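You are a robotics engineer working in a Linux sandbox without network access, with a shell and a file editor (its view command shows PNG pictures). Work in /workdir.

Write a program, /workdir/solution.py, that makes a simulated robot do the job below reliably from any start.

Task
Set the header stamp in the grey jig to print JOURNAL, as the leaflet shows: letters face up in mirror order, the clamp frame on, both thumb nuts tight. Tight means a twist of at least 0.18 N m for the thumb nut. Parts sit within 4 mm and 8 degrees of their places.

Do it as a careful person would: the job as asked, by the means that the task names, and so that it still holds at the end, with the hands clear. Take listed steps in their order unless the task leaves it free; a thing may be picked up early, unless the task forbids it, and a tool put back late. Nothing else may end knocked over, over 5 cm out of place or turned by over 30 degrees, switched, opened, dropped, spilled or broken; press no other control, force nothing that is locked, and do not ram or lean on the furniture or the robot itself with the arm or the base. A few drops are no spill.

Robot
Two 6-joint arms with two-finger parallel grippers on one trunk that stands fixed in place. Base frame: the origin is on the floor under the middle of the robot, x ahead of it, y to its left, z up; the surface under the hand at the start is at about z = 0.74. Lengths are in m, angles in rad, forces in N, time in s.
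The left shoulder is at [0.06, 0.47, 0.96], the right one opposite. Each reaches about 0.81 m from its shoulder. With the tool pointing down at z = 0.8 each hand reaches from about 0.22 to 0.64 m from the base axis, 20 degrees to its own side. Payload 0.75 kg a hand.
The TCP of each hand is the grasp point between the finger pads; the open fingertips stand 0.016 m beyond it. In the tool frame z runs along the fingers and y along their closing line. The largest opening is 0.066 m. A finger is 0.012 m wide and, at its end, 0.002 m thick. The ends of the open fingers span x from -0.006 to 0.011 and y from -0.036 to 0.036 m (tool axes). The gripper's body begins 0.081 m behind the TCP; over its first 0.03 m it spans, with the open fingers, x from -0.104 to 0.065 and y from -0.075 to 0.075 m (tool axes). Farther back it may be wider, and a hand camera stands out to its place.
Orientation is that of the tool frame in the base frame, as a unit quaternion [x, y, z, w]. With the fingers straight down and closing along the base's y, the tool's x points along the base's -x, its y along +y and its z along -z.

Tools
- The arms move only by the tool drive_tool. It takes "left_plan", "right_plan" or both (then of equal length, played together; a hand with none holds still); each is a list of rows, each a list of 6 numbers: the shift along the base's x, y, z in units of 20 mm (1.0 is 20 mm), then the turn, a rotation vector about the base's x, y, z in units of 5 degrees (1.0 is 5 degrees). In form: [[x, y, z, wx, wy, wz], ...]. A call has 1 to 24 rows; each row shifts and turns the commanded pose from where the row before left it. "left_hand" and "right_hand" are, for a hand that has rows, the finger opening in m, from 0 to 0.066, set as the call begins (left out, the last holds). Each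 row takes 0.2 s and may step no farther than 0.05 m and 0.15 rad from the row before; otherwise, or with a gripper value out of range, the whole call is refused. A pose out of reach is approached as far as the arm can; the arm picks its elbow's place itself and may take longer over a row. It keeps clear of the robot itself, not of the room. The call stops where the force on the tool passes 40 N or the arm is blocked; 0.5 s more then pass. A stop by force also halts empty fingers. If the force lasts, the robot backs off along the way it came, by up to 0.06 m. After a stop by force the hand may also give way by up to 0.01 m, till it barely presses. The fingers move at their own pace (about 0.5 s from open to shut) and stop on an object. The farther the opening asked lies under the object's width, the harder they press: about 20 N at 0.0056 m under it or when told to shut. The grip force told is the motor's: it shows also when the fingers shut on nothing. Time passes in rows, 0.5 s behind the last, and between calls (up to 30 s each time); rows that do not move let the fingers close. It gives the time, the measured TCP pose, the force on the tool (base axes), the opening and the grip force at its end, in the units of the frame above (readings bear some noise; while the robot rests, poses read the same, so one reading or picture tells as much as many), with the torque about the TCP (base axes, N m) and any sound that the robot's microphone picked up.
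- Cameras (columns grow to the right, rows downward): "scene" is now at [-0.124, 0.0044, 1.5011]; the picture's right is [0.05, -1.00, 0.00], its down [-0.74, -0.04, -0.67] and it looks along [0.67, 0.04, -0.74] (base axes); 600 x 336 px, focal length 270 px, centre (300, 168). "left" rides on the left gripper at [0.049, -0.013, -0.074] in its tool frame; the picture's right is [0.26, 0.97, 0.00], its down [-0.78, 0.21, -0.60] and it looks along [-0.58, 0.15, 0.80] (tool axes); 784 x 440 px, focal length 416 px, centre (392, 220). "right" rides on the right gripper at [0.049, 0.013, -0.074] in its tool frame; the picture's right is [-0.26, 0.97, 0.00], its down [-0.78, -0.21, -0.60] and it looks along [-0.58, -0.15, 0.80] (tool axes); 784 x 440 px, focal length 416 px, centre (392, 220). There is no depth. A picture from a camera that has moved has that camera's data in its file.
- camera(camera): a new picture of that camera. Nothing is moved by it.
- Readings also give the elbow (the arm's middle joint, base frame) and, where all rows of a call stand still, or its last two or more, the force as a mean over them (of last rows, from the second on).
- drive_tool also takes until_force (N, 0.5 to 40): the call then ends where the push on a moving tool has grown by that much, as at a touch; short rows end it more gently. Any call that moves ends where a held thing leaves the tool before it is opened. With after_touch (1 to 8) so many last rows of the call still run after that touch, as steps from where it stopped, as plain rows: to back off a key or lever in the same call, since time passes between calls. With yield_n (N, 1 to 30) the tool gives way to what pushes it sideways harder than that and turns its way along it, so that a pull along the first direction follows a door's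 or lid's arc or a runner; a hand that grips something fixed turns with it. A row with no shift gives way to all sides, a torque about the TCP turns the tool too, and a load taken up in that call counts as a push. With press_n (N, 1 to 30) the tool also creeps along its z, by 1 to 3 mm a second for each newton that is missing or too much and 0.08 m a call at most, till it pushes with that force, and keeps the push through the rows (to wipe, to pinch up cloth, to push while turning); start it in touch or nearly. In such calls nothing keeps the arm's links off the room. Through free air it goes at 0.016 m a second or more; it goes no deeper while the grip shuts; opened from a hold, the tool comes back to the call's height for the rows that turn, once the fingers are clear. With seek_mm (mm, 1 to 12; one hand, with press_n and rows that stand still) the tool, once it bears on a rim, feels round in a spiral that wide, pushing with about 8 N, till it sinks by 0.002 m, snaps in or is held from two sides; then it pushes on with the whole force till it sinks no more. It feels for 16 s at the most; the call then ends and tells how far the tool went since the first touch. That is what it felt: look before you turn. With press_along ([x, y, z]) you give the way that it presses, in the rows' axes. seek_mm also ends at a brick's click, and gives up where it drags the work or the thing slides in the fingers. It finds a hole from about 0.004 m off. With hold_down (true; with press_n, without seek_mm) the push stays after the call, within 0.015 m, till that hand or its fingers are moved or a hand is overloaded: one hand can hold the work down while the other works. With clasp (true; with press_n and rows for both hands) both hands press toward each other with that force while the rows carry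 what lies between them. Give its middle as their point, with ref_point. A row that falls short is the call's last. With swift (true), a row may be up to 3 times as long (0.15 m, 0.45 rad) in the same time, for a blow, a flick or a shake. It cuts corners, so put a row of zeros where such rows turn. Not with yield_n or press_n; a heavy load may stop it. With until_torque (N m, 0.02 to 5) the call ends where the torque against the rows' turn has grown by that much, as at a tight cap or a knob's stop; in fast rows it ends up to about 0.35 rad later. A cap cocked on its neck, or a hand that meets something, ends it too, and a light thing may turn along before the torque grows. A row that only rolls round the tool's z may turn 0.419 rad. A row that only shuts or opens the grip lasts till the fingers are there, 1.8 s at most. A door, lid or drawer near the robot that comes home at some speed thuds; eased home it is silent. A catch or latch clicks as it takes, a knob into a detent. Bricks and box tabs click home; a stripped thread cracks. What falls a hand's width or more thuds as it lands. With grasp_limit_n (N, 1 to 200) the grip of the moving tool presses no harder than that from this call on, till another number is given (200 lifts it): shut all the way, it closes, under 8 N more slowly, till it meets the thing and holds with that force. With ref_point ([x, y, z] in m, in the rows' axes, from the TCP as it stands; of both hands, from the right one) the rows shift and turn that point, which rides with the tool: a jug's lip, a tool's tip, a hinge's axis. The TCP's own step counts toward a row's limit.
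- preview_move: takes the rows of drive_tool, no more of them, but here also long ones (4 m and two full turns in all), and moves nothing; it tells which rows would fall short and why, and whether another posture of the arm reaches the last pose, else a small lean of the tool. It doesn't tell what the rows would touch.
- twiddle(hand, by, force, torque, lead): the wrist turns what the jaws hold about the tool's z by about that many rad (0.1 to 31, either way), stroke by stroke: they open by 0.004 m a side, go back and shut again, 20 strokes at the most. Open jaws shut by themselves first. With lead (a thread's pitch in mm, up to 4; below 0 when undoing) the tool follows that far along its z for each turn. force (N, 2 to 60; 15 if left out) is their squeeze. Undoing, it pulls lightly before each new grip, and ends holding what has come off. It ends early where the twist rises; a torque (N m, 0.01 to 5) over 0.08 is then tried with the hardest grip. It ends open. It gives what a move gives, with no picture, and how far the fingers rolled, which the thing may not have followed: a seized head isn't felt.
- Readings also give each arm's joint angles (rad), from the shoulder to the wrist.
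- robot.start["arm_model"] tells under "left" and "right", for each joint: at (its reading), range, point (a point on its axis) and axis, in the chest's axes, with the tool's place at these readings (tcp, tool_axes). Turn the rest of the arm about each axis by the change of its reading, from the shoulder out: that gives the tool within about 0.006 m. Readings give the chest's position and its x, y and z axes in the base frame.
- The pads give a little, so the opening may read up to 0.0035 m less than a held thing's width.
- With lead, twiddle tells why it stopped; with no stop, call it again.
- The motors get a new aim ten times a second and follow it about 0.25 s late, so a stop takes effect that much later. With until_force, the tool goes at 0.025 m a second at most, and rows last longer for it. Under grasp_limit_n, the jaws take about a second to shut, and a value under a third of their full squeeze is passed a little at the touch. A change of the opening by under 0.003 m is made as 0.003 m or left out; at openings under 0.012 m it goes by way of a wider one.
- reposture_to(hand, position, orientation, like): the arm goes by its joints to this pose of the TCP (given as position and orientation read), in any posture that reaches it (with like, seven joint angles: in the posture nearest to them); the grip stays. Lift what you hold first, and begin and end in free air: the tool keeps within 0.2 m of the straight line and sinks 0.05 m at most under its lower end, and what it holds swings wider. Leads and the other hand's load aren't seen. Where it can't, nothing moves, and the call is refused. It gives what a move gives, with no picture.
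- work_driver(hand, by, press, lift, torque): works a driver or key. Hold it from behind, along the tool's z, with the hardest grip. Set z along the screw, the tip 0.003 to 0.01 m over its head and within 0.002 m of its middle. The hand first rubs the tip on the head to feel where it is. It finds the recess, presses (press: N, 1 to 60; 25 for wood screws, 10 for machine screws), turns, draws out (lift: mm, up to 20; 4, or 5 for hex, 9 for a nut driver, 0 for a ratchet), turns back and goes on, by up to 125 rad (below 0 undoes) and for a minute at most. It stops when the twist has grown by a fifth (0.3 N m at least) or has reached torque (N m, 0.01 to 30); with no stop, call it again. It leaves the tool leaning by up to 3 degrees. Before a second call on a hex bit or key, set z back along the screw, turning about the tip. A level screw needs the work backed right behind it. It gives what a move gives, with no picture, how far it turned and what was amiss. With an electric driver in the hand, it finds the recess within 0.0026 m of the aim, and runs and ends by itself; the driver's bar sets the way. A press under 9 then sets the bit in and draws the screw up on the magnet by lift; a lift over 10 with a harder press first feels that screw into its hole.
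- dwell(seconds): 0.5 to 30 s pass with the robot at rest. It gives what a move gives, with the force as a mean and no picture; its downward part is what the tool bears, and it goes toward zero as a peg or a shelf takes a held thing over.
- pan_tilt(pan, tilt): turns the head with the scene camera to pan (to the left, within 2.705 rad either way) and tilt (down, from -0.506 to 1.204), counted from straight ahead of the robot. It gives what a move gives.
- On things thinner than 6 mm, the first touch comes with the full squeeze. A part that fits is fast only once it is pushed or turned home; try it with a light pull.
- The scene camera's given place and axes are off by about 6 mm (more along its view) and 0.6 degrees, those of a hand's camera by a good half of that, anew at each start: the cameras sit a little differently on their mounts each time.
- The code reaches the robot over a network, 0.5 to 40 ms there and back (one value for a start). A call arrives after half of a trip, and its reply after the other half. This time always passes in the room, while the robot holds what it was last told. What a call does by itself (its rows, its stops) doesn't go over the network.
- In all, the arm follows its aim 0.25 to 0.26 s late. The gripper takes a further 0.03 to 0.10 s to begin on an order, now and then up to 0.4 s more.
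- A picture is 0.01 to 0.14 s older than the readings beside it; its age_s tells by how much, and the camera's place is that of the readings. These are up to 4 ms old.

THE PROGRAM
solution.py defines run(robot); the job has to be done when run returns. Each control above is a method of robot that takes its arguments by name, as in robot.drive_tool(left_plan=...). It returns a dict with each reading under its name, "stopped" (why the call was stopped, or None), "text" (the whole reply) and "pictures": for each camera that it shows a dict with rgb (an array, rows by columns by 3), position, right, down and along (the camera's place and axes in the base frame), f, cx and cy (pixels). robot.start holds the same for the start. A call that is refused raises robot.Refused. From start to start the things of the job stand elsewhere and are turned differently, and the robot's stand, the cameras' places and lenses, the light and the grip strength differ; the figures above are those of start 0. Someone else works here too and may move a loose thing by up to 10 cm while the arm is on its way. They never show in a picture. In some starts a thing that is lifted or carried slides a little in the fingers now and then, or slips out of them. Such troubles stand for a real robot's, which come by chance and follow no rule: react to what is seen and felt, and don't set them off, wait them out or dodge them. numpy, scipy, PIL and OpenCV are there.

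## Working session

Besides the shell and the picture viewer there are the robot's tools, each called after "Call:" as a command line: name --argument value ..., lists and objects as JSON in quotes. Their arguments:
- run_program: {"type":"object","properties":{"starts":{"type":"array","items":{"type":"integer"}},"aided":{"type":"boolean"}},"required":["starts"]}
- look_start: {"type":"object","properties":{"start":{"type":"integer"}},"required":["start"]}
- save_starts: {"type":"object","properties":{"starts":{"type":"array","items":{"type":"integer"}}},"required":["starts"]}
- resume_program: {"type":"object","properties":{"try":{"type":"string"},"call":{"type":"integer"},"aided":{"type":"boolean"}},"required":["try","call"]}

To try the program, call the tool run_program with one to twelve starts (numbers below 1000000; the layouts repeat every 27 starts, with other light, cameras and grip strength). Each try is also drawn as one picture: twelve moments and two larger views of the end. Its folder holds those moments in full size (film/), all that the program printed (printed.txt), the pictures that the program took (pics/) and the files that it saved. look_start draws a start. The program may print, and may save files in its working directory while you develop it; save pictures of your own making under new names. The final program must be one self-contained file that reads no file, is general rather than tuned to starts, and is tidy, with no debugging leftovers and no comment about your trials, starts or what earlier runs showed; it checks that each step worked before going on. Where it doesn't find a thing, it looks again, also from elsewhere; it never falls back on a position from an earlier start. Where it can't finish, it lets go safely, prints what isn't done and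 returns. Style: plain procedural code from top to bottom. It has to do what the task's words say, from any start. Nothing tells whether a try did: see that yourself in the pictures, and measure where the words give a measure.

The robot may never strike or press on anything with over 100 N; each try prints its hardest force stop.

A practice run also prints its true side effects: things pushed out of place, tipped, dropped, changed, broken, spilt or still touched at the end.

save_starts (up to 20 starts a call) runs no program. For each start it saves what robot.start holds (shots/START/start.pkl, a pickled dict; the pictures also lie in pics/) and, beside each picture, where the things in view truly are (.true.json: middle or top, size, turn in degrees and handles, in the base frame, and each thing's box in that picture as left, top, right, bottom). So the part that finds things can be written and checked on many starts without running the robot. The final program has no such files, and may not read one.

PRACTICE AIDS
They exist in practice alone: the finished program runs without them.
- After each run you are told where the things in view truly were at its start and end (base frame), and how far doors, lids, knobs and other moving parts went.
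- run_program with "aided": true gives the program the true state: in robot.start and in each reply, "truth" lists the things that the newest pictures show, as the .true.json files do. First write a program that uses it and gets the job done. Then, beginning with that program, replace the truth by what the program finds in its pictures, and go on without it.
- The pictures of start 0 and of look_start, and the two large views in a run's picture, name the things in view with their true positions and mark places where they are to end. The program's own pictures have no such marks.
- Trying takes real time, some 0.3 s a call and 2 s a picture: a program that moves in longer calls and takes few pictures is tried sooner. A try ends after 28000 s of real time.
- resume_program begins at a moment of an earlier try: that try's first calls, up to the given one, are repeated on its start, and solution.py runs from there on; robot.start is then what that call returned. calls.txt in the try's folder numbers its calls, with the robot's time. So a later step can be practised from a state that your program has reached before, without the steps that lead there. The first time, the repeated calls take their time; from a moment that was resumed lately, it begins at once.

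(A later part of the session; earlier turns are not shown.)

```bash
cd /workdir; grep -v "stamp left True\|stamp right True" runs/010_start1/log.txt | cut -c1-170 | sed -n 18,120p
```

```text
[34 79s]     travel right True [ 300. -400.  980.] miss -0.3 -0.2 2.0 0.1 -0.3 -0.1 gap 65.9
[36 80s]  scan ['561.0 -0.0 748.0 0.0 0.0 -6.0', '575.0 140.0 748.0 0.0 0.0 -6.0', '519.0 110.0 748.0 0.0 0.0 64.0']
[37 90s]     travel right True [447. -23. 885.] miss 1.3 -1.1 -1.2 0.2 0.2 -0.0 gap 65.9
[38 90s]   refind frame True score 0.94 alike 0.84 n 281 moved -8.2 5.0 5.9 0.2 -0.1 -1.4 | truth-est [-1.8 -0.   0.1] yaw -0.6 tilt 0
[39 95s]     travel right True [ 300. -400.  980.] miss -1.5 1.1 2.2 0.1 -0.3 -0.1 gap 65.9
[42 99s]     travel left True [510. 278. 904.] miss 0.2 -0.8 -3.0 -0.1 0.2 -0.1 gap 65.9
[43 99s]   noticed J 489.7 256.5 744.0 0.0 0.0 -7.4 | truth-est [-1.7  0.5 -0.5] yaw 0.4 tilt 0
[43 99s]   noticed N 555.8 248.2 743.7 0.1 -0.1 -7.3 | truth-est [-1.7 -0.1 -0.2] yaw 0.3 tilt 0
[43 99s]   noticed A 496.1 306.5 743.6 0.1 0.0 -6.9 | truth-est [-1.1 -0.5 -0.1] yaw -0.1 tilt 0
[43 99s]   noticed L 562.4 298.0 743.2 -0.0 -0.1 -7.9 | truth-est [-2.4 -0.1  0.3] yaw 0.9 tilt 0
[43 99s]   noticed first nut 653.2 176.6 740.2 -0.0 -0.1 -0.0 | truth-est [-2.1  0.4 -0.7] yaw 19.0 tilt 0
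[44 106s]     travel left True [423. 327. 904.] miss -0.0 -0.7 1.7 -0.3 -0.0 -0.0 gap 65.9
[46 109s]     travel left True [300. 400. 980.] miss 0.1 0.5 -0.4 0.1 -0.0 -0.1 gap 65.9
[47 112s]     travel right True [ 321. -219.  903.] miss 1.2 0.1 -0.4 0.1 -0.0 -0.0 gap 65.9
[48 112s]   noticed O 377.2 -215.3 743.6 -0.0 -0.2 -13.2 | truth-est [-2.1  0.3 -0.1] yaw 0.2 tilt 0
[48 112s]   noticed U 442.2 -230.7 742.8 0.0 -0.0 -13.4 | truth-est [-3.2  0.7  0.7] yaw 0.4 tilt 0
[48 112s]   noticed R 366.0 -264.6 742.4 -0.1 -0.1 -13.0 | truth-est [-2.9  0.6  1.1] yaw 0.0 tilt 0
[49 120s]     travel right True [ 576. -196.  883.] miss -0.9 -0.8 -2.8 -0.4 0.2 0.3 gap 65.9
[50 120s]   noticed second nut 639.8 -130.5 740.4 0.1 -0.0 0.0 | truth-est [-1.8 -0.5 -0.9] yaw -14.0 tilt 0
[50 120s] PART J real 168s cpu 29s
[50 120s]  plan J left cost 3.8 final True w 20.0 tool in part [ 0.   4.8 35.3] z [-0.   -0.34 -0.94] x [-0.  -0.9  0.3] to 466.7 -30.6 770.0 0.0 0.0 0.0
[51 126s]     travel right True [ 300. -400.  980.] miss -1.1 0.9 2.2 -0.3 -0.5 -0.2 gap 65.9
[52 130s]     travel left True [493. 280. 831.] miss -1.0 -0.1 -1.8 -0.0 0.4 -0.4 gap 65.9
[53 130s]   refind J True score 0.86 alike 0.91 n 83 moved 0.0 0.9 0.9 -0.1 -0.2 0.1 | truth-est [-1.7 -0.3 -1.4] yaw 0.3 tilt 0
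[54 131s]       miss 1.4 0.3 1.8 0.1 -0.0 0.2
[55 133s]       miss -0.2 0.2 -0.5 0.0 0.4 0.2
[55 133s]    line_up True -0.4 0.2 -0.5 0.0 0.4 0.2 z 8.9
[56 134s]    sink 0.9 -0.1 0.4 -0.1 -0.3 -0.2 in stamp 24.1 236.9 5.2 -0.1 -0.5 -7.6
[57 135s]    fingers 0 -> 19.1 force 21.7
[57 135s]  plan left left cost 3.0 final True w 20.0 tool in part [ 0.8  4.3 35.3] z [ 0.01 -0.34 -0.94] x [-0.  -0.9  0.3] to 466.7 -30.6 770.0 0.0 0.0 0.0
[58 139s]     travel left True [467. -26. 860.] miss -2.1 -0.1 -2.6 0.1 -0.1 0.1 gap 19.1
[59 139s]   grip True score 0.69 alike 0.89 n 67 moved 0.2 -0.4 0.3 0.3 0.4 0.4 gap 19.1 | truth-est [-0.7  0.2 -0.5] yaw -0.6 tilt 0
[60 141s]       miss 0.6 1.5 -5.9 0.5 0.3 0.2
[61 142s]       miss 0.7 -0.3 3.1 -0.0 -0.2 0.2
[62 144s]       miss 0.4 -0.5 2.4 -0.0 -0.3 0.1
[62 144s]    line_up True 0.6 -0.5 2.4 -0.0 -0.3 0.1 z 67.0
[63 146s]       miss -0.2 0.2 0.1 -0.1 0.0 0.1
[63 146s]    line_up True -0.2 0.2 0.1 -0.1 0.0 0.1 z 41.0
[64 147s]    sink -0.7 -0.9 0.9 -0.0 -0.1 -0.0 in stamp -0.8 -48.3 30.4 -0.0 -0.1 -0.0
[65 148s]    sink 0.2 2.3 0.8 -0.2 0.1 0.1 in stamp 0.2 -51.6 30.3 -0.2 0.1 0.1
[66 149s]    fingers 35.0 -> 34.9 force 0.1
[67 151s]     travel left True [467. -26. 860.] miss -0.8 0.2 -4.6 0.3 0.3 -0.0 gap 34.9
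[68 152s]    fingers 66.0 -> 65.9 force 0.0
[69 152s]   refind J True score 0.82 alike 0.89 n 103 moved 0.8 0.0 0.3 0.1 -0.1 -0.2 | truth-est [-1.4  0.1 -1.1] yaw 0.1 tilt 0
[69 152s]  SEATED J True 0.5 -0.5 0.6 -0.1 0.0 -0.1 in stamp 0.5 -51.4 30.6 -0.1 0.0 -0.1
[69 152s] DONE J True
[69 152s] PART O real 211s cpu 31s
[69 152s]  plan O right cost 2.6 final True w 20.0 tool in part [ 0.   0.1 35.8] z [-0.    0.17 -0.98] x [-0.   1.   0.2] to 466.8 -15.7 770.0 0.0 0.0 0.0
[70 157s]     travel left True [300. 400. 980.] miss 1.8 -1.0 8.6 -0.4 0.1 -0.3 gap 65.9
[71 161s]     travel right True [ 375. -224.  831.] miss 1.7 -0.4 0.5 0.3 -0.4 0.1 gap 65.9
[72 161s]   refind O True score 0.89 alike 0.87 n 133 moved -0.7 -0.2 0.3 -0.2 0.2 0.2 | truth-est [-1.5  0.4 -0.5] yaw -0.0 tilt 0
[73 163s]       miss 0.4 0.6 -1.1 0.0 0.2 0.0
[73 163s]    line_up True 0.3 0.6 -1.1 0.0 0.2 0.0 z 8.0
[74 164s]    sink 0.6 0.7 0.2 0.0 0.2 -0.1 in stamp -89.8 -235.0 4.2 -0.2 0.2 -13.0
[75 165s]    fingers 0 -> 19.1 force 22.3
[75 165s]  plan right right cost 1.5 final True w 20.0 tool in part [ 0.3 -0.  35. ] z [-0.    0.18 -0.98] x [0.  1.  0.2] to 466.8 -15.7 770.0 0.0 0.0 0.0
[76 169s]     travel right True [467. -16. 860.] miss -0.0 -1.0 -2.1 0.0 0.1 -0.3 gap 19.1
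[77 169s]   grip True score 0.69 alike 0.87 n 78 moved 0.3 0.1 -0.1 0.2 -0.1 -0.1 gap 19.1 | truth-est [-2.  -0.3 -0.3] yaw 0.4 tilt 0
[78 170s]       miss -0.2 0.2 -0.5 -0.6 0.5 0.1
[78 170s]    line_up True -0.5 -0.2 -0.5 -0.6 0.5 0.1 z 67.0
[79 172s]       miss 0.1 -1.2 -0.2 0.1 0.0 -0.2
[80 174s]       miss -0.6 0.8 0.6 -0.2 0.1 0.1
[80 174s]    line_up True -0.7 0.6 0.6 -0.2 0.1 0.1 z 41.0
[81 175s]    sink 1.0 -0.7 0.3 0.1 -0.1 -0.0 in stamp 1.0 -33.1 29.8 0.1 -0.1 -0.0
[82 176s]    sink 0.2 4.8 0.0 0.7 -0.4 -0.1 in stamp 0.2 -34.1 29.5 0.7 -0.4 -0.1
[83 176s]    fingers 35.0 -> 34.9 force 0.0
[84 179s]     travel right True [467. -16. 860.] miss -0.8 -0.0 -1.6 0.0 0.2 0.2 gap 34.9
[85 180s]    fingers 66.0 -> 65.9 force 0.0
[86 180s]   refind O True score 0.90 alike 0.86 n 133 moved -0.0 0.2 0.4 -0.6 0.1 0.1 | truth-est [-1.9 -0.3 -0.5] yaw 0.0 tilt 0
[86 180s]  SEATED O True 0.1 2.1 -0.0 0.1 -0.2 -0.1 in stamp 0.1 -33.9 30.0 0.1 -0.2 -0.1
[86 180s] DONE O True
[86 180s] PART U real 247s cpu 34s
[86 180s]  plan U right cost 4.4 final True w 20.0 tool in part [ 0.   1.2 35.6] z [-0.    0.26 -0.97] x [-0.   1.   0.3] to 466.9 3.5 770.0 0.0 0.0 0.0
[87 184s]     travel right True [ 439. -243.  831.] miss 0.4 1.2 4.1 0.1 -0.6 0.2 gap 65.9
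[88 184s]   refind U True score 0.63 alike 0.60 n 126 moved -0.1 0.3 0.5 0.1 0.1 0.3 | truth-est [-3.1  0.4  0.2] yaw 0.1 tilt 0
[89 185s]       miss -0.4 -0.6 -0.9 0.1 0.0 0.0
[89 185s]    line_up True -0.4 -0.5 -0.9 0.1 0.0 0.0 z 7.3
[90 186s]    sink -0.2 -0.3 0.2 0.1 0.1 -0.2 in stamp -25.1 -250.9 3.5 0.2 0.2 -13.3
[91 187s]    fingers 0 -> 19.1 force 21.7
[91 187s]  plan right right cost 3.3 final True w 20.0 tool in part [-0.1  0.  34.9] z [ 0.    0.26 -0.97] x [0.  1.  0.3] to 466.9 3.5 770.0 0.0 0.0 0.0
[92 191s]     travel right True [467.   4. 860.] miss 0.4 -0.9 -1.9 -0.2 0.2 -0.3 gap 19.1
[93 191s]   grip True score 0.77 alike 0.90 n 63 moved -0.1 -0.9 0.7 -0.4 -0.6 0.5 gap 19.1 | truth-est [-2.  -0.8 -0.4] yaw -0.2 tilt 1
[94 193s]       miss 0.5 -0.1 -0.4 -0.1 0.0 0.0
[94 193s]    line_up True 0.5 -0.2 -0.4 -0.1 0.0 0.0 z 67.0
[95 194s]       miss -0.1 0.5 0.2 0.1 -0.1 -0.1
[95 194s]    line_up True -0.0 0.5 0.2 0.1 -0.1 -0.1 z 41.0
[96 195s]    sink 0.9 -0.5 0.7 -0.1 -0.1 -0.2 in stamp 0.9 -13.7 30.2 -0.1 -0.1 -0.2
[97 196s]    sink -0.3 6.3 0.2 0.7 -0.2 0.4 in stamp -0.3 -15.5 29.7 0.7 -0.2 0.4
[98 197s]    fingers 35.0 -> 34.9 force 0.1
[99 199s]     travel right True [467.   4. 860.] miss -0.3 -1.3 -3.6 -0.4 0.3 0.0 gap 34.9
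[100 200s]    fingers 66.0 -> 65.9 force 0.1
[101 200s]   refind U True score 0.89 alike 0.87 n 138 moved 0.2 -0.2 0.3 -0.7 -0.1 -0.1 | truth-est [-1.7 -0.5 -0.5] yaw -0.3 tilt 0
[101 200s]  SEATED U True -0.1 1.1 -0.0 -0.0 -0.3 0.3 in stamp -0.1 -15.6 30.0 -0.0 -0.3 0.3
[101 200s] DONE U True
[101 200s] PART R real 273s cpu 36s
[101 200s]  plan R right cost 8.7 final False w 20.0 tool in part [-0. -0. 36.] z [ 0.  0. -1.] x [-0. -1. -0.] to 365.0 -5.0 740.0 0.0 0.0 0.0
[103 209s]     travel right True [ 366. -264.  830.] miss 0.7 2.2 5.1 -0.5 0.3 0.2 gap 65.9
[104 209s]   refind R True score 0.84 alike 0.88 n 141 moved 0.1 0.9 1.0 0.0 0.1 -0.1 | truth-est [-3.  -0.3  0.2] yaw 0.1 tilt 0
[105 210s]       miss -0.2 0.3 0.8 -0.0 -0.2 0.2
[105 210s]    line_up True -0.1 0.3 0.8 -0.0 -0.2 0.2 z 7.3
[106 211s]    sink -0.2 -0.0 0.1 0.1 0.0 -0.0 in stamp -101.2 -283.9 3.5 0.0 0.0 -13.2
[107 212s]    fingers 0 -> 19.1 force 22.0
[107 212s]  plan right right cost 7.8 final False w 20.0 tool in part [ 0.5 -1.1 36. ] z [ 0. -0. -1.] x [-0. -1.  0.] to 365.0 -5.0 740.0 0.0 0.0 0.0
```

```bash
cd /workdir && grep -E "SEATED|PART|plan " runs/010_start1/log.txt | cut -c1-150 | sed -n 13,40p; awk '/PART frame/{f=1} f' runs/010_start1/log.txt | grep -v "stamp left True\|stamp right True" | cut -c1-190 | head -90
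```

```text
[101 200s] PART R real 273s cpu 36s
[101 200s]  plan R right cost 8.7 final False w 20.0 tool in part [-0. -0. 36.] z [ 0.  0. -1.] x [-0. -1. -0.] to 365.0 -5.0 740.0 0.0 0.0 0.0
[107 212s]  plan right right cost 7.8 final False w 20.0 tool in part [ 0.5 -1.1 36. ] z [ 0. -0. -1.] x [-0. -1.  0.] to 365.0 -5.0 740.0 0.0 0.0 0.0
[115 224s]  SEATED R False -101.9 -25.7 -30.6 -0.1 -0.0 -0.0 in stamp -102.0 -25.2 -0.6 -0.1 -0.0 -0.0
[115 224s]  plan R left cost 1.8 final True w 20.0 tool in part [-0.   5.9 35.8] z [ 0.   -0.17 -0.98] x [-0.   1.  -0.2] to 466.9 20.7 770.0 0.0 0.0 
[121 236s]  plan left left cost 0.5 final True w 20.0 tool in part [-0.8  6.2 32.9] z [-0.   -0.17 -0.99] x [ 0.   1.  -0.2] to 466.9 20.7 770.0 0.0 0
[133 252s]  SEATED R True 0.5 -2.7 0.2 0.1 -0.2 -0.2 in stamp 0.5 -1.9 30.2 0.1 -0.2 -0.2
[133 252s] PART N real 339s cpu 41s
[133 252s]  plan N left cost 1.2 final True w 20.0 tool in part [-0.   4.9 35.8] z [ 0.   -0.17 -0.98] x [-0.   1.  -0.2] to 467.4 34.3 770.0 0.0 0.0 
[138 260s]  plan left left cost 0.5 final True w 20.0 tool in part [-0.6  4.6 35. ] z [-0.   -0.17 -0.98] x [ 0.   1.  -0.2] to 467.6 34.3 770.0 0.0 0
[148 274s]  SEATED N True 0.3 -0.5 -0.2 0.1 0.0 0.0 in stamp 0.3 14.1 29.8 0.1 0.0 0.0
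[148 274s] PART A real 371s cpu 44s
[148 274s]  plan A left cost 1.2 final True w 20.0 tool in part [-0.  5. 36.] z [ 0.   -0.09 -1.  ] x [-0.   1.  -0.1] to 467.7 51.0 770.0 0.0 0.0 -0.
[153 281s]  plan left left cost 0.1 final True w 20.0 tool in part [-0.4  4.4 34.5] z [ 0.   -0.09 -1.  ] x [ 0.   1.  -0.1] to 467.7 51.0 770.0 0.0 0
[163 295s]  SEATED A True 0.3 0.5 -0.5 0.2 -0.1 -0.1 in stamp 0.3 31.9 29.5 0.2 -0.1 -0.1
[163 295s] PART L real 404s cpu 46s
[163 295s]  plan L left cost 1.6 final True w 20.0 tool in part [-0.  3. 36.] z [ 0. -0. -1.] x [-0.  1. -0.] to 467.8 67.2 770.0 0.0 0.0 -0.1
[169 304s]  plan left left cost 1.0 final True w 20.0 tool in part [ 0.   2.1 36.4] z [-0. -0. -1.] x [ 0.  1. -0.] to 467.6 67.2 770.0 0.0 0.0 -0.1
[179 319s]  SEATED L True 0.3 1.8 0.4 -0.2 -0.1 -0.1 in stamp 0.3 49.2 30.4 -0.2 -0.1 -0.1
[179 319s] PART frame real 442s cpu 50s
[179 319s]  plan frame right cost 11.4 final True w 40 tool in part [ -0.  -35.5  18.4] z [ 0.    0.5  -0.87] x [0.  0.9 0.5] to 467.6 19.7 778.0 0.0 
[186 334s]  plan right right cost 5.5 final True w 40 tool in part [  0.1 -34.1  16.7] z [-0.    0.51 -0.86] x [0.  0.9 0.5] to 467.5 19.8 778.0 0.0 0
[192 342s]  plan right right cost 6.0 final True w 40 tool in part [  0.5 -34.1  15.8] z [-0.02  0.52 -0.86] x [0.  0.9 0.5] to 467.5 19.8 778.0 0.0 0
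[202 355s]  SEATED frame True 0.8 0.8 -0.1 0.1 -0.4 -0.0 in stamp 0.8 0.8 37.9 0.1 -0.4 -0.0
[202 355s] PART first nut real 501s cpu 53s
[202 355s]  plan first nut left cost 8.7 final False w 25.5 tool in part [-4.7  0.8 20.2] z [ 0.43 -0.08 -0.9 ] x [-0.9  0.2 -0.4] to 365.0 -5.0 740.0
[210 371s]  plan left left cost 7.9 final False w 25.5 tool in part [-4.1  0.9 20.6] z [ 0.43 -0.08 -0.9 ] x [-0.9  0.2 -0.4] to 365.0 -5.0 740.0 0.0 
[218 383s]  SEATED first nut False -103.7 69.4 -58.3 0.4 0.1 0.2 in stamp -103.8 -22.8 -0.3 0.4 0.1 0.2
[179 319s] PART frame real 442s cpu 50s
[179 319s]  plan frame right cost 11.4 final True w 40 tool in part [ -0.  -35.5  18.4] z [ 0.    0.5  -0.87] x [0.  0.9 0.5] to 467.6 19.7 778.0 0.0 0.0 179.9
[180 324s]     travel left True [300. 400. 980.] miss 0.9 -0.1 5.3 0.1 -0.3 -0.3 gap 65.9
[181 329s]     travel right True [544. -64. 831.] miss 0.6 -1.9 -2.4 0.1 0.2 -0.0 gap 65.9
[182 329s]   refind frame True score 0.86 alike 0.65 n 125 moved 0.7 -0.3 -0.1 0.2 -0.1 -0.4 | truth-est [-2.4  0.3  0.2] yaw -0.2 tilt 0
[183 331s]       miss -1.7 -1.3 -4.5 -0.6 0.3 0.0
[184 332s]       miss -0.7 0.9 0.2 -0.3 0.4 0.2
[184 332s]    line_up True -0.9 0.9 -0.0 -0.3 0.4 0.2 z 17.8
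[185 333s]    sink -1.0 0.2 -1.9 -0.5 0.4 0.1 in stamp 85.0 -14.8 12.0 -0.1 0.2 -7.7
[186 334s]    fingers 0 -> 39.6 force 22.4
[186 334s]  plan right right cost 5.5 final True w 40 tool in part [  0.1 -34.1  16.7] z [-0.    0.51 -0.86] x [0.  0.9 0.5] to 467.5 19.8 778.0 0.0 0.0 -0.1
[187 337s]     travel right True [468. -14. 840.] miss 1.6 0.2 0.6 -0.0 -0.1 -0.1 gap 39.6
[188 337s]   grip True score 0.72 alike 0.19 n 112 moved -0.0 -0.2 0.5 -0.7 -0.9 -0.1 gap 39.6 | truth-est [-2.2  1.1 -0.1] yaw 0.3 tilt 0
[189 339s]       miss 0.2 0.1 0.3 0.2 -0.1 -0.0
[189 339s]    line_up True 0.2 0.1 0.5 0.2 -0.1 -0.0 z 67.0
[190 340s]    sink 0.1 -0.8 -1.0 0.1 -0.1 -0.1 in stamp 0.1 -0.8 54.0 0.1 -0.1 -0.1
[191 341s]    sink 0.8 -0.6 0.0 0.2 -0.3 -0.2 in stamp 0.8 -0.6 47.0 0.2 -0.3 -0.2
[192 342s]    sink 1.0 0.1 7.1 0.5 -0.3 -0.2 in stamp 1.0 0.1 44.6 0.5 -0.3 -0.2
[192 342s]  plan right right cost 6.0 final True w 40 tool in part [  0.5 -34.1  15.8] z [-0.02  0.52 -0.86] x [0.  0.9 0.5] to 467.5 19.8 778.0 0.0 0.0 -0.1
[193 345s]     travel right True [468. -14. 839.] miss -0.0 0.2 0.4 0.1 -0.1 0.2 gap 39.6
[194 345s]   grip True score 0.73 alike 0.21 n 112 moved 0.1 0.0 -0.1 -0.7 -0.4 0.0 gap 39.6 | truth-est [-2.4  1.9 -0.4] yaw -0.2 tilt 1
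[195 347s]       miss -0.2 -0.0 -1.6 -0.1 -0.1 0.1
[195 347s]    line_up True -0.3 -0.1 -1.6 -0.1 -0.1 0.1 z 67.0
[196 348s]    sink 0.2 -0.2 0.2 -0.1 0.0 -0.1 in stamp 0.2 -0.2 55.2 -0.1 0.0 -0.1
[197 349s]    sink 0.4 -0.3 0.2 -0.1 0.0 -0.1 in stamp 0.4 -0.3 47.2 -0.1 0.0 -0.1
[198 350s]    sink 0.7 -0.3 1.6 -0.1 -0.3 -0.1 in stamp 0.7 -0.3 39.1 -0.1 -0.3 -0.1
[199 352s]    fingers 55.0 -> 55.4 force 0.1
[200 354s]     travel right True [468. -14. 839.] miss 0.5 0.9 2.0 0.1 -0.0 -0.3 gap 55.4
[201 355s]    fingers 66.0 -> 65.9 force 0.0
[202 355s]   refind frame True score 0.86 alike 0.81 n 110 moved 0.0 1.1 -1.2 0.2 -0.1 0.1 | truth-est [-2.3  0.4  0.1] yaw 0.1 tilt 0
[202 355s]  SEATED frame True 0.8 0.8 -0.1 0.1 -0.4 -0.0 in stamp 0.8 0.8 37.9 0.1 -0.4 -0.0
[202 355s] DONE frame True
[202 355s] PART first nut real 501s cpu 53s
[202 355s]  plan first nut left cost 8.7 final False w 25.5 tool in part [-4.7  0.8 20.2] z [ 0.43 -0.08 -0.9 ] x [-0.9  0.2 -0.4] to 365.0 -5.0 740.0 0.0 0.0 0.0
[203 360s]     travel right True [ 300. -400.  980.] miss -1.6 1.5 3.4 0.2 0.3 -0.1 gap 65.9
[204 364s]     travel left True [614. 183. 831.] miss -2.0 -0.3 -4.9 0.0 0.4 0.2 gap 65.9
[205 364s]   refind first nut True score 0.76 alike 0.83 n 140 moved 0.9 0.8 0.8 0.0 -0.3 0.0 | truth-est [-3.  -0.4 -1.5] yaw 19.0 tilt 0
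[206 366s]       miss -1.9 -0.7 -1.5 0.3 0.4 0.0
[207 368s]       miss 1.8 -0.5 2.0 -0.1 -0.3 -0.2
[208 369s]       miss 0.1 0.7 -0.1 0.2 0.3 -0.0
[208 369s]    line_up True 0.0 0.8 -0.1 0.2 0.3 -0.0 z 5.0
[209 370s]    sink -0.2 0.6 -0.0 0.1 0.3 0.0 in stamp 186.1 158.5 0.9 0.0 0.1 0.1
[210 371s]    fingers 0 -> 24.8 force 21.5
[210 371s]  plan left left cost 7.9 final False w 25.5 tool in part [-4.1  0.9 20.6] z [ 0.43 -0.08 -0.9 ] x [-0.9  0.2 -0.4] to 365.0 -5.0 740.0 0.0 0.0 0.0
[211 376s]     travel left True [361.  -4. 786.] miss 0.5 -0.4 1.7 0.1 -0.4 0.2 gap 24.8
[212 376s]   grip True score 0.72 alike 0.48 n 101 moved 0.0 0.1 0.7 0.0 -0.9 0.0 gap 24.8 | truth-est [-2.5  0.3  1.1] yaw 18.8 tilt 1
[213 378s]       miss -0.4 2.2 -1.2 0.2 0.1 0.0
[213 378s]    line_up True -0.5 2.3 -1.2 0.2 0.1 0.0 z 5.0
[214 379s]    sink -0.6 2.1 0.3 0.3 0.1 0.1 in stamp -103.1 -22.8 -0.7 0.3 0.1 0.1
[215 380s]    fingers 40.5 -> 41.0 force 0.1
[216 382s]     travel left True [361.  -4. 786.] miss -0.4 -1.3 1.7 -0.1 -0.1 -0.3 gap 41.0
[217 383s]    fingers 66.0 -> 65.9 force 0.1
[218 383s]   refind first nut True score 0.71 alike 0.85 n 140 moved -0.7 0.0 0.5 0.1 0.1 0.0 | truth-est [-1.8 -0.1 -0.2] yaw 18.9 tilt 0
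[218 383s]  SEATED first nut False -103.7 69.4 -58.3 0.4 0.1 0.2 in stamp -103.8 -22.8 -0.3 0.4 0.1 0.2
[218 383s]  plan first nut right cost 0.0 final True w 25.5 tool in part [ 0.  -0.  19.2] z [-0.  0. -1.] x [ 1.  -0.2 -0. ] to 467.4 -72.3 798.0 0.0 0.0 169.9
[219 389s]     travel left True [300. 400. 980.] miss 1.6 0.4 2.5 -0.0 -0.3 -0.1 gap 65.9
[221 395s]     travel right True [364.  -3. 830.] miss 1.0 -0.7 -1.9 -0.1 -0.4 0.0 gap 65.9
[222 395s]   refind first nut True score 0.80 alike 0.75 n 138 moved 1.1 0.1 0.4 -0.2 0.2 0.0 | truth-est [-2.9 -0.2 -0.6] yaw 18.9 tilt 0
[223 397s]       miss 0.1 -0.6 -0.1 -0.2 0.1 0.2
[223 397s]    line_up True 0.1 -0.6 -0.1 -0.2 0.1 0.2 z 4.1
[224 398s]    sink -0.5 -1.6 -1.4 -0.3 0.2 0.1 in stamp -103.2 -24.3 -1.3 0.1 0.3 0.3
[225 398s]    fingers 0 -> 24.8 force 21.5
[225 398s]  plan right right cost 0.0 final True w 25.5 tool in part [-0.2 -0.9 16.9] z [-0. -0. -1.] x [ 1.  -0.2 -0. ] to 467.4 -72.3 798.0 0.0 0.0 -40.1
[226 402s]     travel right True [467. -73. 835.] miss -0.1 -0.4 -0.9 -0.3 0.3 0.1 gap 24.8
[227 402s]   grip True score 0.67 alike -0.19 n 90 moved -0.4 -0.3 -0.1 -0.2 -1.2 0.0 gap 24.8 | truth-est [-2.7 -0.  -0.4] yaw 18.9 tilt 1
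[228 404s]       miss -0.9 0.1 -0.8 -0.1 -0.1 0.1
[229 406s]       miss -0.5 -1.7 -3.1 -0.2 0.1 -0.1
[230 408s]       miss 0.1 0.6 2.8 0.1 -0.0 0.1
[231 410s]       miss 0.3 -0.8 -2.0 0.1 -0.0 -0.1
[231 410s]    line_up True 0.3 -0.8 -2.0 0.1 -0.0 -0.1 z 61.0
[232 410s]    sink 0.2 -0.9 3.9 0.1 -0.0 -0.1 in stamp 0.2 -93.0 57.9 0.1 -0.0 -40.1
[233 471s]    ! twiddle None fingers rolled: 4.52 | strokes: 5
[235 542s]    ! twiddle the force on the tool changed by as much as was asked; the commanded pose is now the measured one stopped: the force on the tool changed by as much as was asked; the 
[237 546s]    ! twiddle the jaws are shut, and hold nothing fingers rolled: 0.0 | strokes: 0 | stopped: the jaws are shut, and hold nothing
[239 548s]    ! twiddle the jaws are shut, and hold nothing fingers rolled: 0.0 | strokes: 0 | stopped: the jaws are shut, and hold nothing
[241 550s]    ! twiddle the jaws are shut, and hold nothing fingers rolled: 0.0 | strokes: 0 | stopped: the jaws are shut, and hold nothing
[243 552s]    fingers 40.5 -> 40.0 force 0.1
[244 555s]     travel right True [467. -73. 835.] miss 2.2 1.0 7.5 0.7 0.5 0.1 gap 40.0
[245 556s]    fingers 66.0 -> 65.9 force 0.1
[246 556s]   refind first nut False score 0.26 alike 0.21 n 138 moved 5.1 -3.0 -2.1 -0.3 0.0 0.2 | truth-est [-10.1   2.1 -31. ] yaw 79.5 tilt 0
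[247 562s]     travel right True [ 300. -400.  980.] miss -1.9 0.5 4.2 -0.3 -0.5 0.3 gap 65.9
[250 567s]     travel right True [ 423. -217.  903.] miss 0.3 1.3 -0.9 -0.0 -0.1 -0.2 gap 65.9
[252 570s]     travel right True [ 299. -226.  903.] miss 0.3 0.0 0.5 0.2 -0.1 0.0 gap 65.9
[254 573s]     travel right True [ 293. -251.  903.] miss 0.8 -0.7 0.2 0.1 -0.3 0.1 gap 65.9
[256 578s]     travel right True [ 579. -246.  857.] miss -1.4 -0.9 -2.1 -0.2 0.3 -0.2 gap 65.9
[258 582s]     travel right True [420. -19. 882.] miss 1.1 -0.4 -0.9 -0.5 0.1 0.0 gap 65.9
[260 586s]     travel right True [ 300. -400.  980.] miss -2.1 0.7 3.1 0.0 -0.3 -0.2 gap 65.9
[261 589s]     travel left True [419. 339. 904.] miss 0.3 -0.8 -0.9 0.1 0.2 0.2 gap 65.9
[263 593s]     travel left True [561. 310. 907.] miss -0.8 -0.7 -1.0 0.4 0.2 0.1 gap 65.9
[265 597s]     travel left True [579. 207. 857.] miss -0.3 -0.6 0.0 -0.2 0.5 -0.2 gap 65.9
```

```bash
cd /workdir && grep -E "SEATED" runs/010_start6/log.txt | cut -c1-150; awk '/PART frame/{f=1} f' runs/010_start6/log.txt | grep -v "stamp left True\|stamp right True" | cut -c1-190 | head -80; grep -h -A3 "fingers rolled" runs/010_start6/printed.txt | grep -v "^t:\|^--"
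```

```text
[64 142s]  SEATED J True 0.8 -0.3 0.4 -0.1 -0.0 -0.2 in stamp 0.8 -51.2 30.4 -0.1 -0.0 -0.2
[82 170s]  SEATED O False 0.1 3.4 1.0 0.0 -0.4 0.4 in stamp 0.1 -32.6 31.0 0.0 -0.4 0.4
[99 198s]  SEATED O False -106.7 -66.6 -29.3 -0.1 0.3 -150.5 in stamp -107.0 -102.2 0.7 -0.1 0.3 -150.5
[116 226s]  SEATED O False 0.1 3.5 0.8 0.1 -0.0 0.1 in stamp 0.1 -32.5 30.8 0.1 -0.0 0.1
[131 245s]  SEATED O False 0.5 3.4 2.1 -0.6 0.1 0.6 in stamp 0.5 -32.5 32.1 -0.6 0.1 0.6
[148 268s]  SEATED O False -0.1 3.1 0.3 0.1 -0.1 -0.1 in stamp -0.1 -32.8 30.3 0.1 -0.1 -0.1
[168 300s]  SEATED O True -0.4 0.2 0.7 0.1 -0.1 0.2 in stamp -0.4 -35.8 30.7 0.1 -0.1 0.2
[186 329s]  SEATED U True -0.5 0.8 -1.1 0.1 -0.4 0.3 in stamp -0.5 -17.7 28.9 0.1 -0.4 0.3
[202 351s]  SEATED R True 1.2 0.9 0.4 0.3 -0.1 -0.1 in stamp 1.2 -0.6 30.4 0.3 -0.1 -0.1
[220 382s]  SEATED N True -0.1 -0.3 0.0 0.2 0.3 0.2 in stamp -0.1 15.4 30.0 0.2 0.3 0.2
[235 405s]  SEATED A True 0.2 -0.4 -0.5 0.3 0.4 0.0 in stamp 0.2 32.1 29.5 0.3 0.4 0.0
[250 427s]  SEATED L True -0.7 1.5 0.8 0.0 0.2 0.0 in stamp -0.7 49.5 30.8 0.0 0.2 0.0
[275 465s]  SEATED frame True -0.7 -0.4 0.3 -0.4 -0.2 -0.1 in stamp -0.7 -0.4 38.3 -0.4 -0.2 -0.1
[291 496s]  SEATED first nut False -107.5 67.3 -57.7 0.3 0.0 -0.3 in stamp -107.3 -24.4 0.3 0.3 0.0 -0.3
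[250 427s] PART frame real 595s cpu 63s
[250 427s]  plan frame left cost 6.4 final True w 40 tool in part [ 0.  23.9 18.6] z [-0.   -0.36 -0.93] x [-0.  -0.9  0.4] to 471.7 21.8 778.0 0.0 0.0 0.2
[252 435s]     travel left True [548.  90. 831.] miss -0.9 -1.3 -0.8 0.5 0.3 -0.0 gap 65.9
[253 435s]   refind frame True score 0.83 alike 0.65 n 167 moved 1.2 -0.5 0.7 -0.2 -0.2 0.0 | truth-est [-5.8 -2.9  0.3] yaw 0.1 tilt 0
[254 437s]       miss -1.9 1.9 -4.0 0.4 0.5 -0.1
[255 439s]       miss 0.6 -0.6 0.3 0.1 0.2 0.0
[255 439s]    line_up True 0.5 -0.6 0.2 0.1 0.2 0.0 z 17.7
[256 440s]    sink 1.4 -0.7 2.4 -0.1 -0.2 -0.1 in stamp 79.6 20.1 16.2 -0.2 -0.3 0.6
[257 440s]    fingers 0 -> 39.3 force 30.0
[257 440s]  plan left left cost 2.7 final True w 40 tool in part [ 1.3 23.1 20.2] z [ 0.   -0.36 -0.93] x [-0.  -0.9  0.4] to 471.6 21.8 778.0 0.0 0.0 0.2
[258 444s]     travel left True [473.  45. 843.] miss 0.7 1.2 -0.3 0.0 0.0 -0.1 gap 39.3
[259 444s]   grip True score 0.73 alike 0.13 n 141 moved 0.7 -0.1 0.0 0.5 -1.4 -0.2 gap 39.3 | truth-est [-5.9 -2.   0.2] yaw 0.1 tilt 0
[260 445s]       miss 1.6 -0.6 1.1 -0.0 -0.6 0.2
[261 447s]       miss -1.7 1.3 -3.1 0.3 0.4 -0.2
[262 449s]       miss 0.3 -0.2 0.4 -0.0 -0.3 -0.0
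[262 449s]    line_up True 0.3 -0.2 0.4 -0.0 -0.3 -0.0 z 67.0
[263 450s]    sink 1.6 -2.0 7.4 -0.6 -0.5 0.1 in stamp 1.6 -2.0 62.4 -0.6 -0.5 0.1
[263 450s]  plan left left cost 2.9 final True w 40 tool in part [ 0.9 23.4 19.9] z [-0.02 -0.37 -0.93] x [ 0.  -0.9  0.4] to 471.6 21.8 778.0 0.0 0.0 0.2
[264 452s]     travel left True [472.  45. 843.] miss 0.1 -0.6 -0.6 0.1 0.0 -0.2 gap 39.3
[265 452s]   grip True score 0.76 alike 0.13 n 141 moved 0.2 -0.1 0.4 -0.2 -0.6 0.1 gap 39.3 | truth-est [-5.7 -2.2  0.2] yaw -0.0 tilt 2
[266 454s]       miss 1.4 -0.9 3.3 -0.1 -0.1 0.1
[267 456s]       miss -1.3 1.0 0.0 0.2 0.3 0.0
[268 458s]       miss -0.1 -0.3 -1.1 -0.0 -0.2 -0.1
[268 458s]    line_up True -0.1 -0.3 -1.1 -0.0 -0.2 -0.1 z 67.0
[269 459s]    sink -0.0 -1.2 1.6 -0.3 -0.1 -0.2 in stamp -0.0 -1.2 56.6 -0.3 -0.1 -0.2
[270 460s]    sink 0.0 -0.9 1.6 -0.3 -0.2 -0.2 in stamp 0.0 -0.9 48.6 -0.3 -0.2 -0.2
[271 461s]    sink -0.6 -0.4 1.4 -0.2 -0.1 -0.2 in stamp -0.6 -0.4 38.9 -0.2 -0.1 -0.2
[272 462s]    fingers 55.0 -> 55.2 force 0.1
[273 465s]     travel left True [472.  45. 843.] miss 1.9 -0.2 3.2 -0.2 -0.2 0.3 gap 55.2
[274 465s]    fingers 66.0 -> 65.9 force 0.1
[275 465s]   refind frame True score 0.83 alike 0.76 n 105 moved -0.1 -0.0 -0.6 -0.2 -0.2 0.1 | truth-est [-5.9 -2.4 -0.3] yaw -0.1 tilt 0
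[275 465s]  SEATED frame True -0.7 -0.4 0.3 -0.4 -0.2 -0.1 in stamp -0.7 -0.4 38.3 -0.4 -0.2 -0.1
[275 465s] DONE frame True
[275 465s] PART first nut real 663s cpu 65s
[275 465s]  plan first nut left cost 7.7 final False w 25.5 tool in part [-3.  -0.5 20.2] z [ 0.27  0.05 -0.96] x [0.9 0.2 0.3] to 365.0 -5.0 740.0 0.0 0.0 170.0
[277 476s]     travel left True [632. 260. 831.] miss -1.3 -2.1 0.4 0.2 -0.2 -0.1 gap 65.9
[278 476s]   refind first nut True score 0.80 alike 0.79 n 108 moved 1.4 0.1 0.5 -0.0 0.1 -0.0 | truth-est [-6.2 -2.7 -1.1] yaw 80.0 tilt 0
[279 478s]       miss -1.6 -1.3 -3.0 0.2 0.2 -0.2
[280 480s]       miss 1.5 -0.1 1.8 -0.1 -0.3 -0.1
[281 482s]       miss -1.3 0.4 -2.0 0.0 0.3 -0.1
[281 482s]    line_up True -1.4 0.4 -2.0 0.0 0.3 -0.1 z 4.6
[282 482s]    sink -2.1 0.8 -2.5 0.2 0.5 0.1 in stamp 183.3 242.1 -1.9 0.2 0.4 -0.1
[283 483s]    fingers 0 -> 24.4 force 29.9
[283 483s]  plan left left cost 7.3 final False w 25.5 tool in part [-3.4 -0.5 17.6] z [ 0.27  0.05 -0.96] x [0.9 0.2 0.3] to 365.0 -5.0 740.0 0.0 0.0 0.0
[284 488s]     travel left True [362.  -6. 783.] miss -0.4 2.2 1.4 0.1 -0.3 -0.1 gap 24.4
[285 488s]   grip True score 0.61 alike 0.14 n 102 moved 1.1 0.0 0.8 0.3 0.1 0.0 gap 24.4 | truth-est [-6.8 -1.2 -0.7] yaw 81.1 tilt 0
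[286 490s]       miss -0.1 0.4 -0.9 0.1 0.2 -0.1
[286 490s]    line_up True -0.1 0.4 -0.9 0.1 0.2 -0.1 z 5.0
[287 491s]    sink -0.3 1.1 1.1 0.3 0.2 -0.1 in stamp -107.0 -25.4 0.1 0.3 0.2 -0.3
[288 493s]    fingers 40.5 -> 40.3 force 0.1
[289 495s]     travel left True [362.  -6. 783.] miss 0.2 -0.6 1.5 -0.1 -0.1 0.0 gap 40.3
[290 496s]    fingers 66.0 -> 65.9 force 0.1
[291 496s]   refind first nut True score 0.71 alike 0.81 n 134 moved -0.3 1.0 0.3 0.0 -0.1 -0.0 | truth-est [-7.4 -1.  -0.8] yaw 81.1 tilt 0
[291 496s]  SEATED first nut False -107.5 67.3 -57.7 0.3 0.0 -0.3 in stamp -107.3 -24.4 0.3 0.3 0.0 -0.3
[291 496s]  plan first nut right cost 0.0 final True w 25.5 tool in part [ 0.  -0.  19.2] z [-0.  0. -1.] x [ 1.  -0.2 -0. ] to 471.9 -70.3 798.0 0.0 0.0 170.2
[293 504s]     travel left True [300. 400. 980.] miss 2.0 -0.6 2.4 0.1 -0.2 -0.1 gap 65.9
[295 511s]     travel right True [364.  -4. 830.] miss 0.6 0.3 -0.6 -0.0 -0.2 0.3 gap 65.9
[296 511s]   refind first nut True score 0.74 alike 0.77 n 138 moved -0.3 0.0 0.2 -0.0 0.2 0.0 | truth-est [-7.1 -1.  -1. ] yaw 81.1 tilt 0
[297 513s]       miss -1.1 -1.7 -1.1 -0.1 -0.1 0.3
[298 514s]       miss 0.3 -0.9 -0.4 -0.1 -0.1 0.1
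[298 514s]    line_up True 0.3 -1.0 -0.4 -0.1 -0.1 0.1 z 4.5
[299 515s]    sink -0.0 -1.4 -0.6 -0.0 0.0 0.0 in stamp -107.6 -25.8 -0.1 0.3 0.1 -0.2
[300 516s]    fingers 0 -> 25.0 force 29.9
[300 516s]  plan right right cost 0.0 final True w 25.5 tool in part [ 0.  -1.4 18.1] z [-0. -0. -1.] x [ 1.  -0.2 -0. ] to 471.9 -70.3 798.0 0.0 0.0 -49.8
[301 520s]     travel right True [471. -71. 836.] miss 1.7 -1.1 0.5 0.0 0.1 -0.3 gap 25.0
[302 520s]   grip False score 0.33 alike 0.33 n 108 moved -6.2 7.9 4.9 -6.1 -5.9 0.3 gap 25.0 | truth-est [ -1.8 -11.2  -4.9] yaw 80.8 tilt 1
[302 520s]  plan right right cost 0.0 final True w 25.5 tool in part [ 0.  -1.4 18.1] z [-0. -0. -1.] x [ 1.  -0.2 -0. ] to 471.9 -70.3 798.0 0.0 0.0 -49.8
[303 524s]     travel right True [471. -71. 836.] miss -0.8 0.4 0.0 -0.3 -0.0 -0.0 gap 25.0
[304 524s]   grip False score 0.27 alike 0.33 n 104 moved -4.4 6.9 5.3 -8.5 -5.8 0.1 gap 25.0 | truth-est [ -4.  -10.9  -5.6] yaw 81.7 tilt 1
[305 526s]       miss -1.3 0.9 1.1 0.1 -0.2 0.1
[306 528s]       miss 0.1 0.2 -0.5 -0.1 0.1 0.2
[306 528s]    line_up True 0.1 0.1 -0.5 -0.1 0.1 0.2 z 61.0
[307 528s]    sink 0.6 0.3 0.8 0.1 -0.1 0.1 in stamp 0.6 -91.8 54.8 0.1 -0.1 -49.9
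[308 567s]    ! twiddle the arm has no room for the strokes fingers rolled: 5.411 | strokes: 6 | stopped: the arm has no room for the strokes
[310 632s]    ! twiddle None fingers rolled: 0.052 | strokes: 3
[312 659s]    ! twiddle the arm has no room for the strokes fingers rolled: 0.925 | strokes: 3 | stopped: the arm has no room for the strokes
[314 681s]    ! twiddle the arm has no room for the strokes fingers rolled: 0.052 | strokes: 3 | stopped: the arm has no room for the strokes
[316 777s]    ! twiddle the grip shut on nothing fingers rolled: 3.857 | strokes: 5 | stopped: the grip shut on nothing
[318 783s]    fingers 40.5 -> 48.1 force 25.4
[319 785s]    ! drive_tool stopped in row 7 (right hand): the force on the tool passed its limit at 40 N (the readings are from after the stop); the commanded pose is now the measured one st
fingers rolled: 5.411
strokes: 6
stopped: the arm has no room for the strokes -0.5 -90.9 54.9 -0.3 0.0 82.7
fingers rolled: 0.052
strokes: 3 0.4 -91.2 50.5 0.4 0.3 85.1
left_position: [0.2963, 0.3994, 0.9796]
fingers rolled: 0.925
strokes: 3
stopped: the arm has no room for the strokes -0.8 -90.5 52.4 0.1 0.6 56.6
fingers rolled: 0.052
strokes: 3
stopped: the arm has no room for the strokes -1.1 -90.8 51.9 0.8 1.0 55.9
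fingers rolled: 3.857
strokes: 5
stopped: the grip shut on nothing -1.0 -84.6 27.2 1.9 1.2 78.5
```

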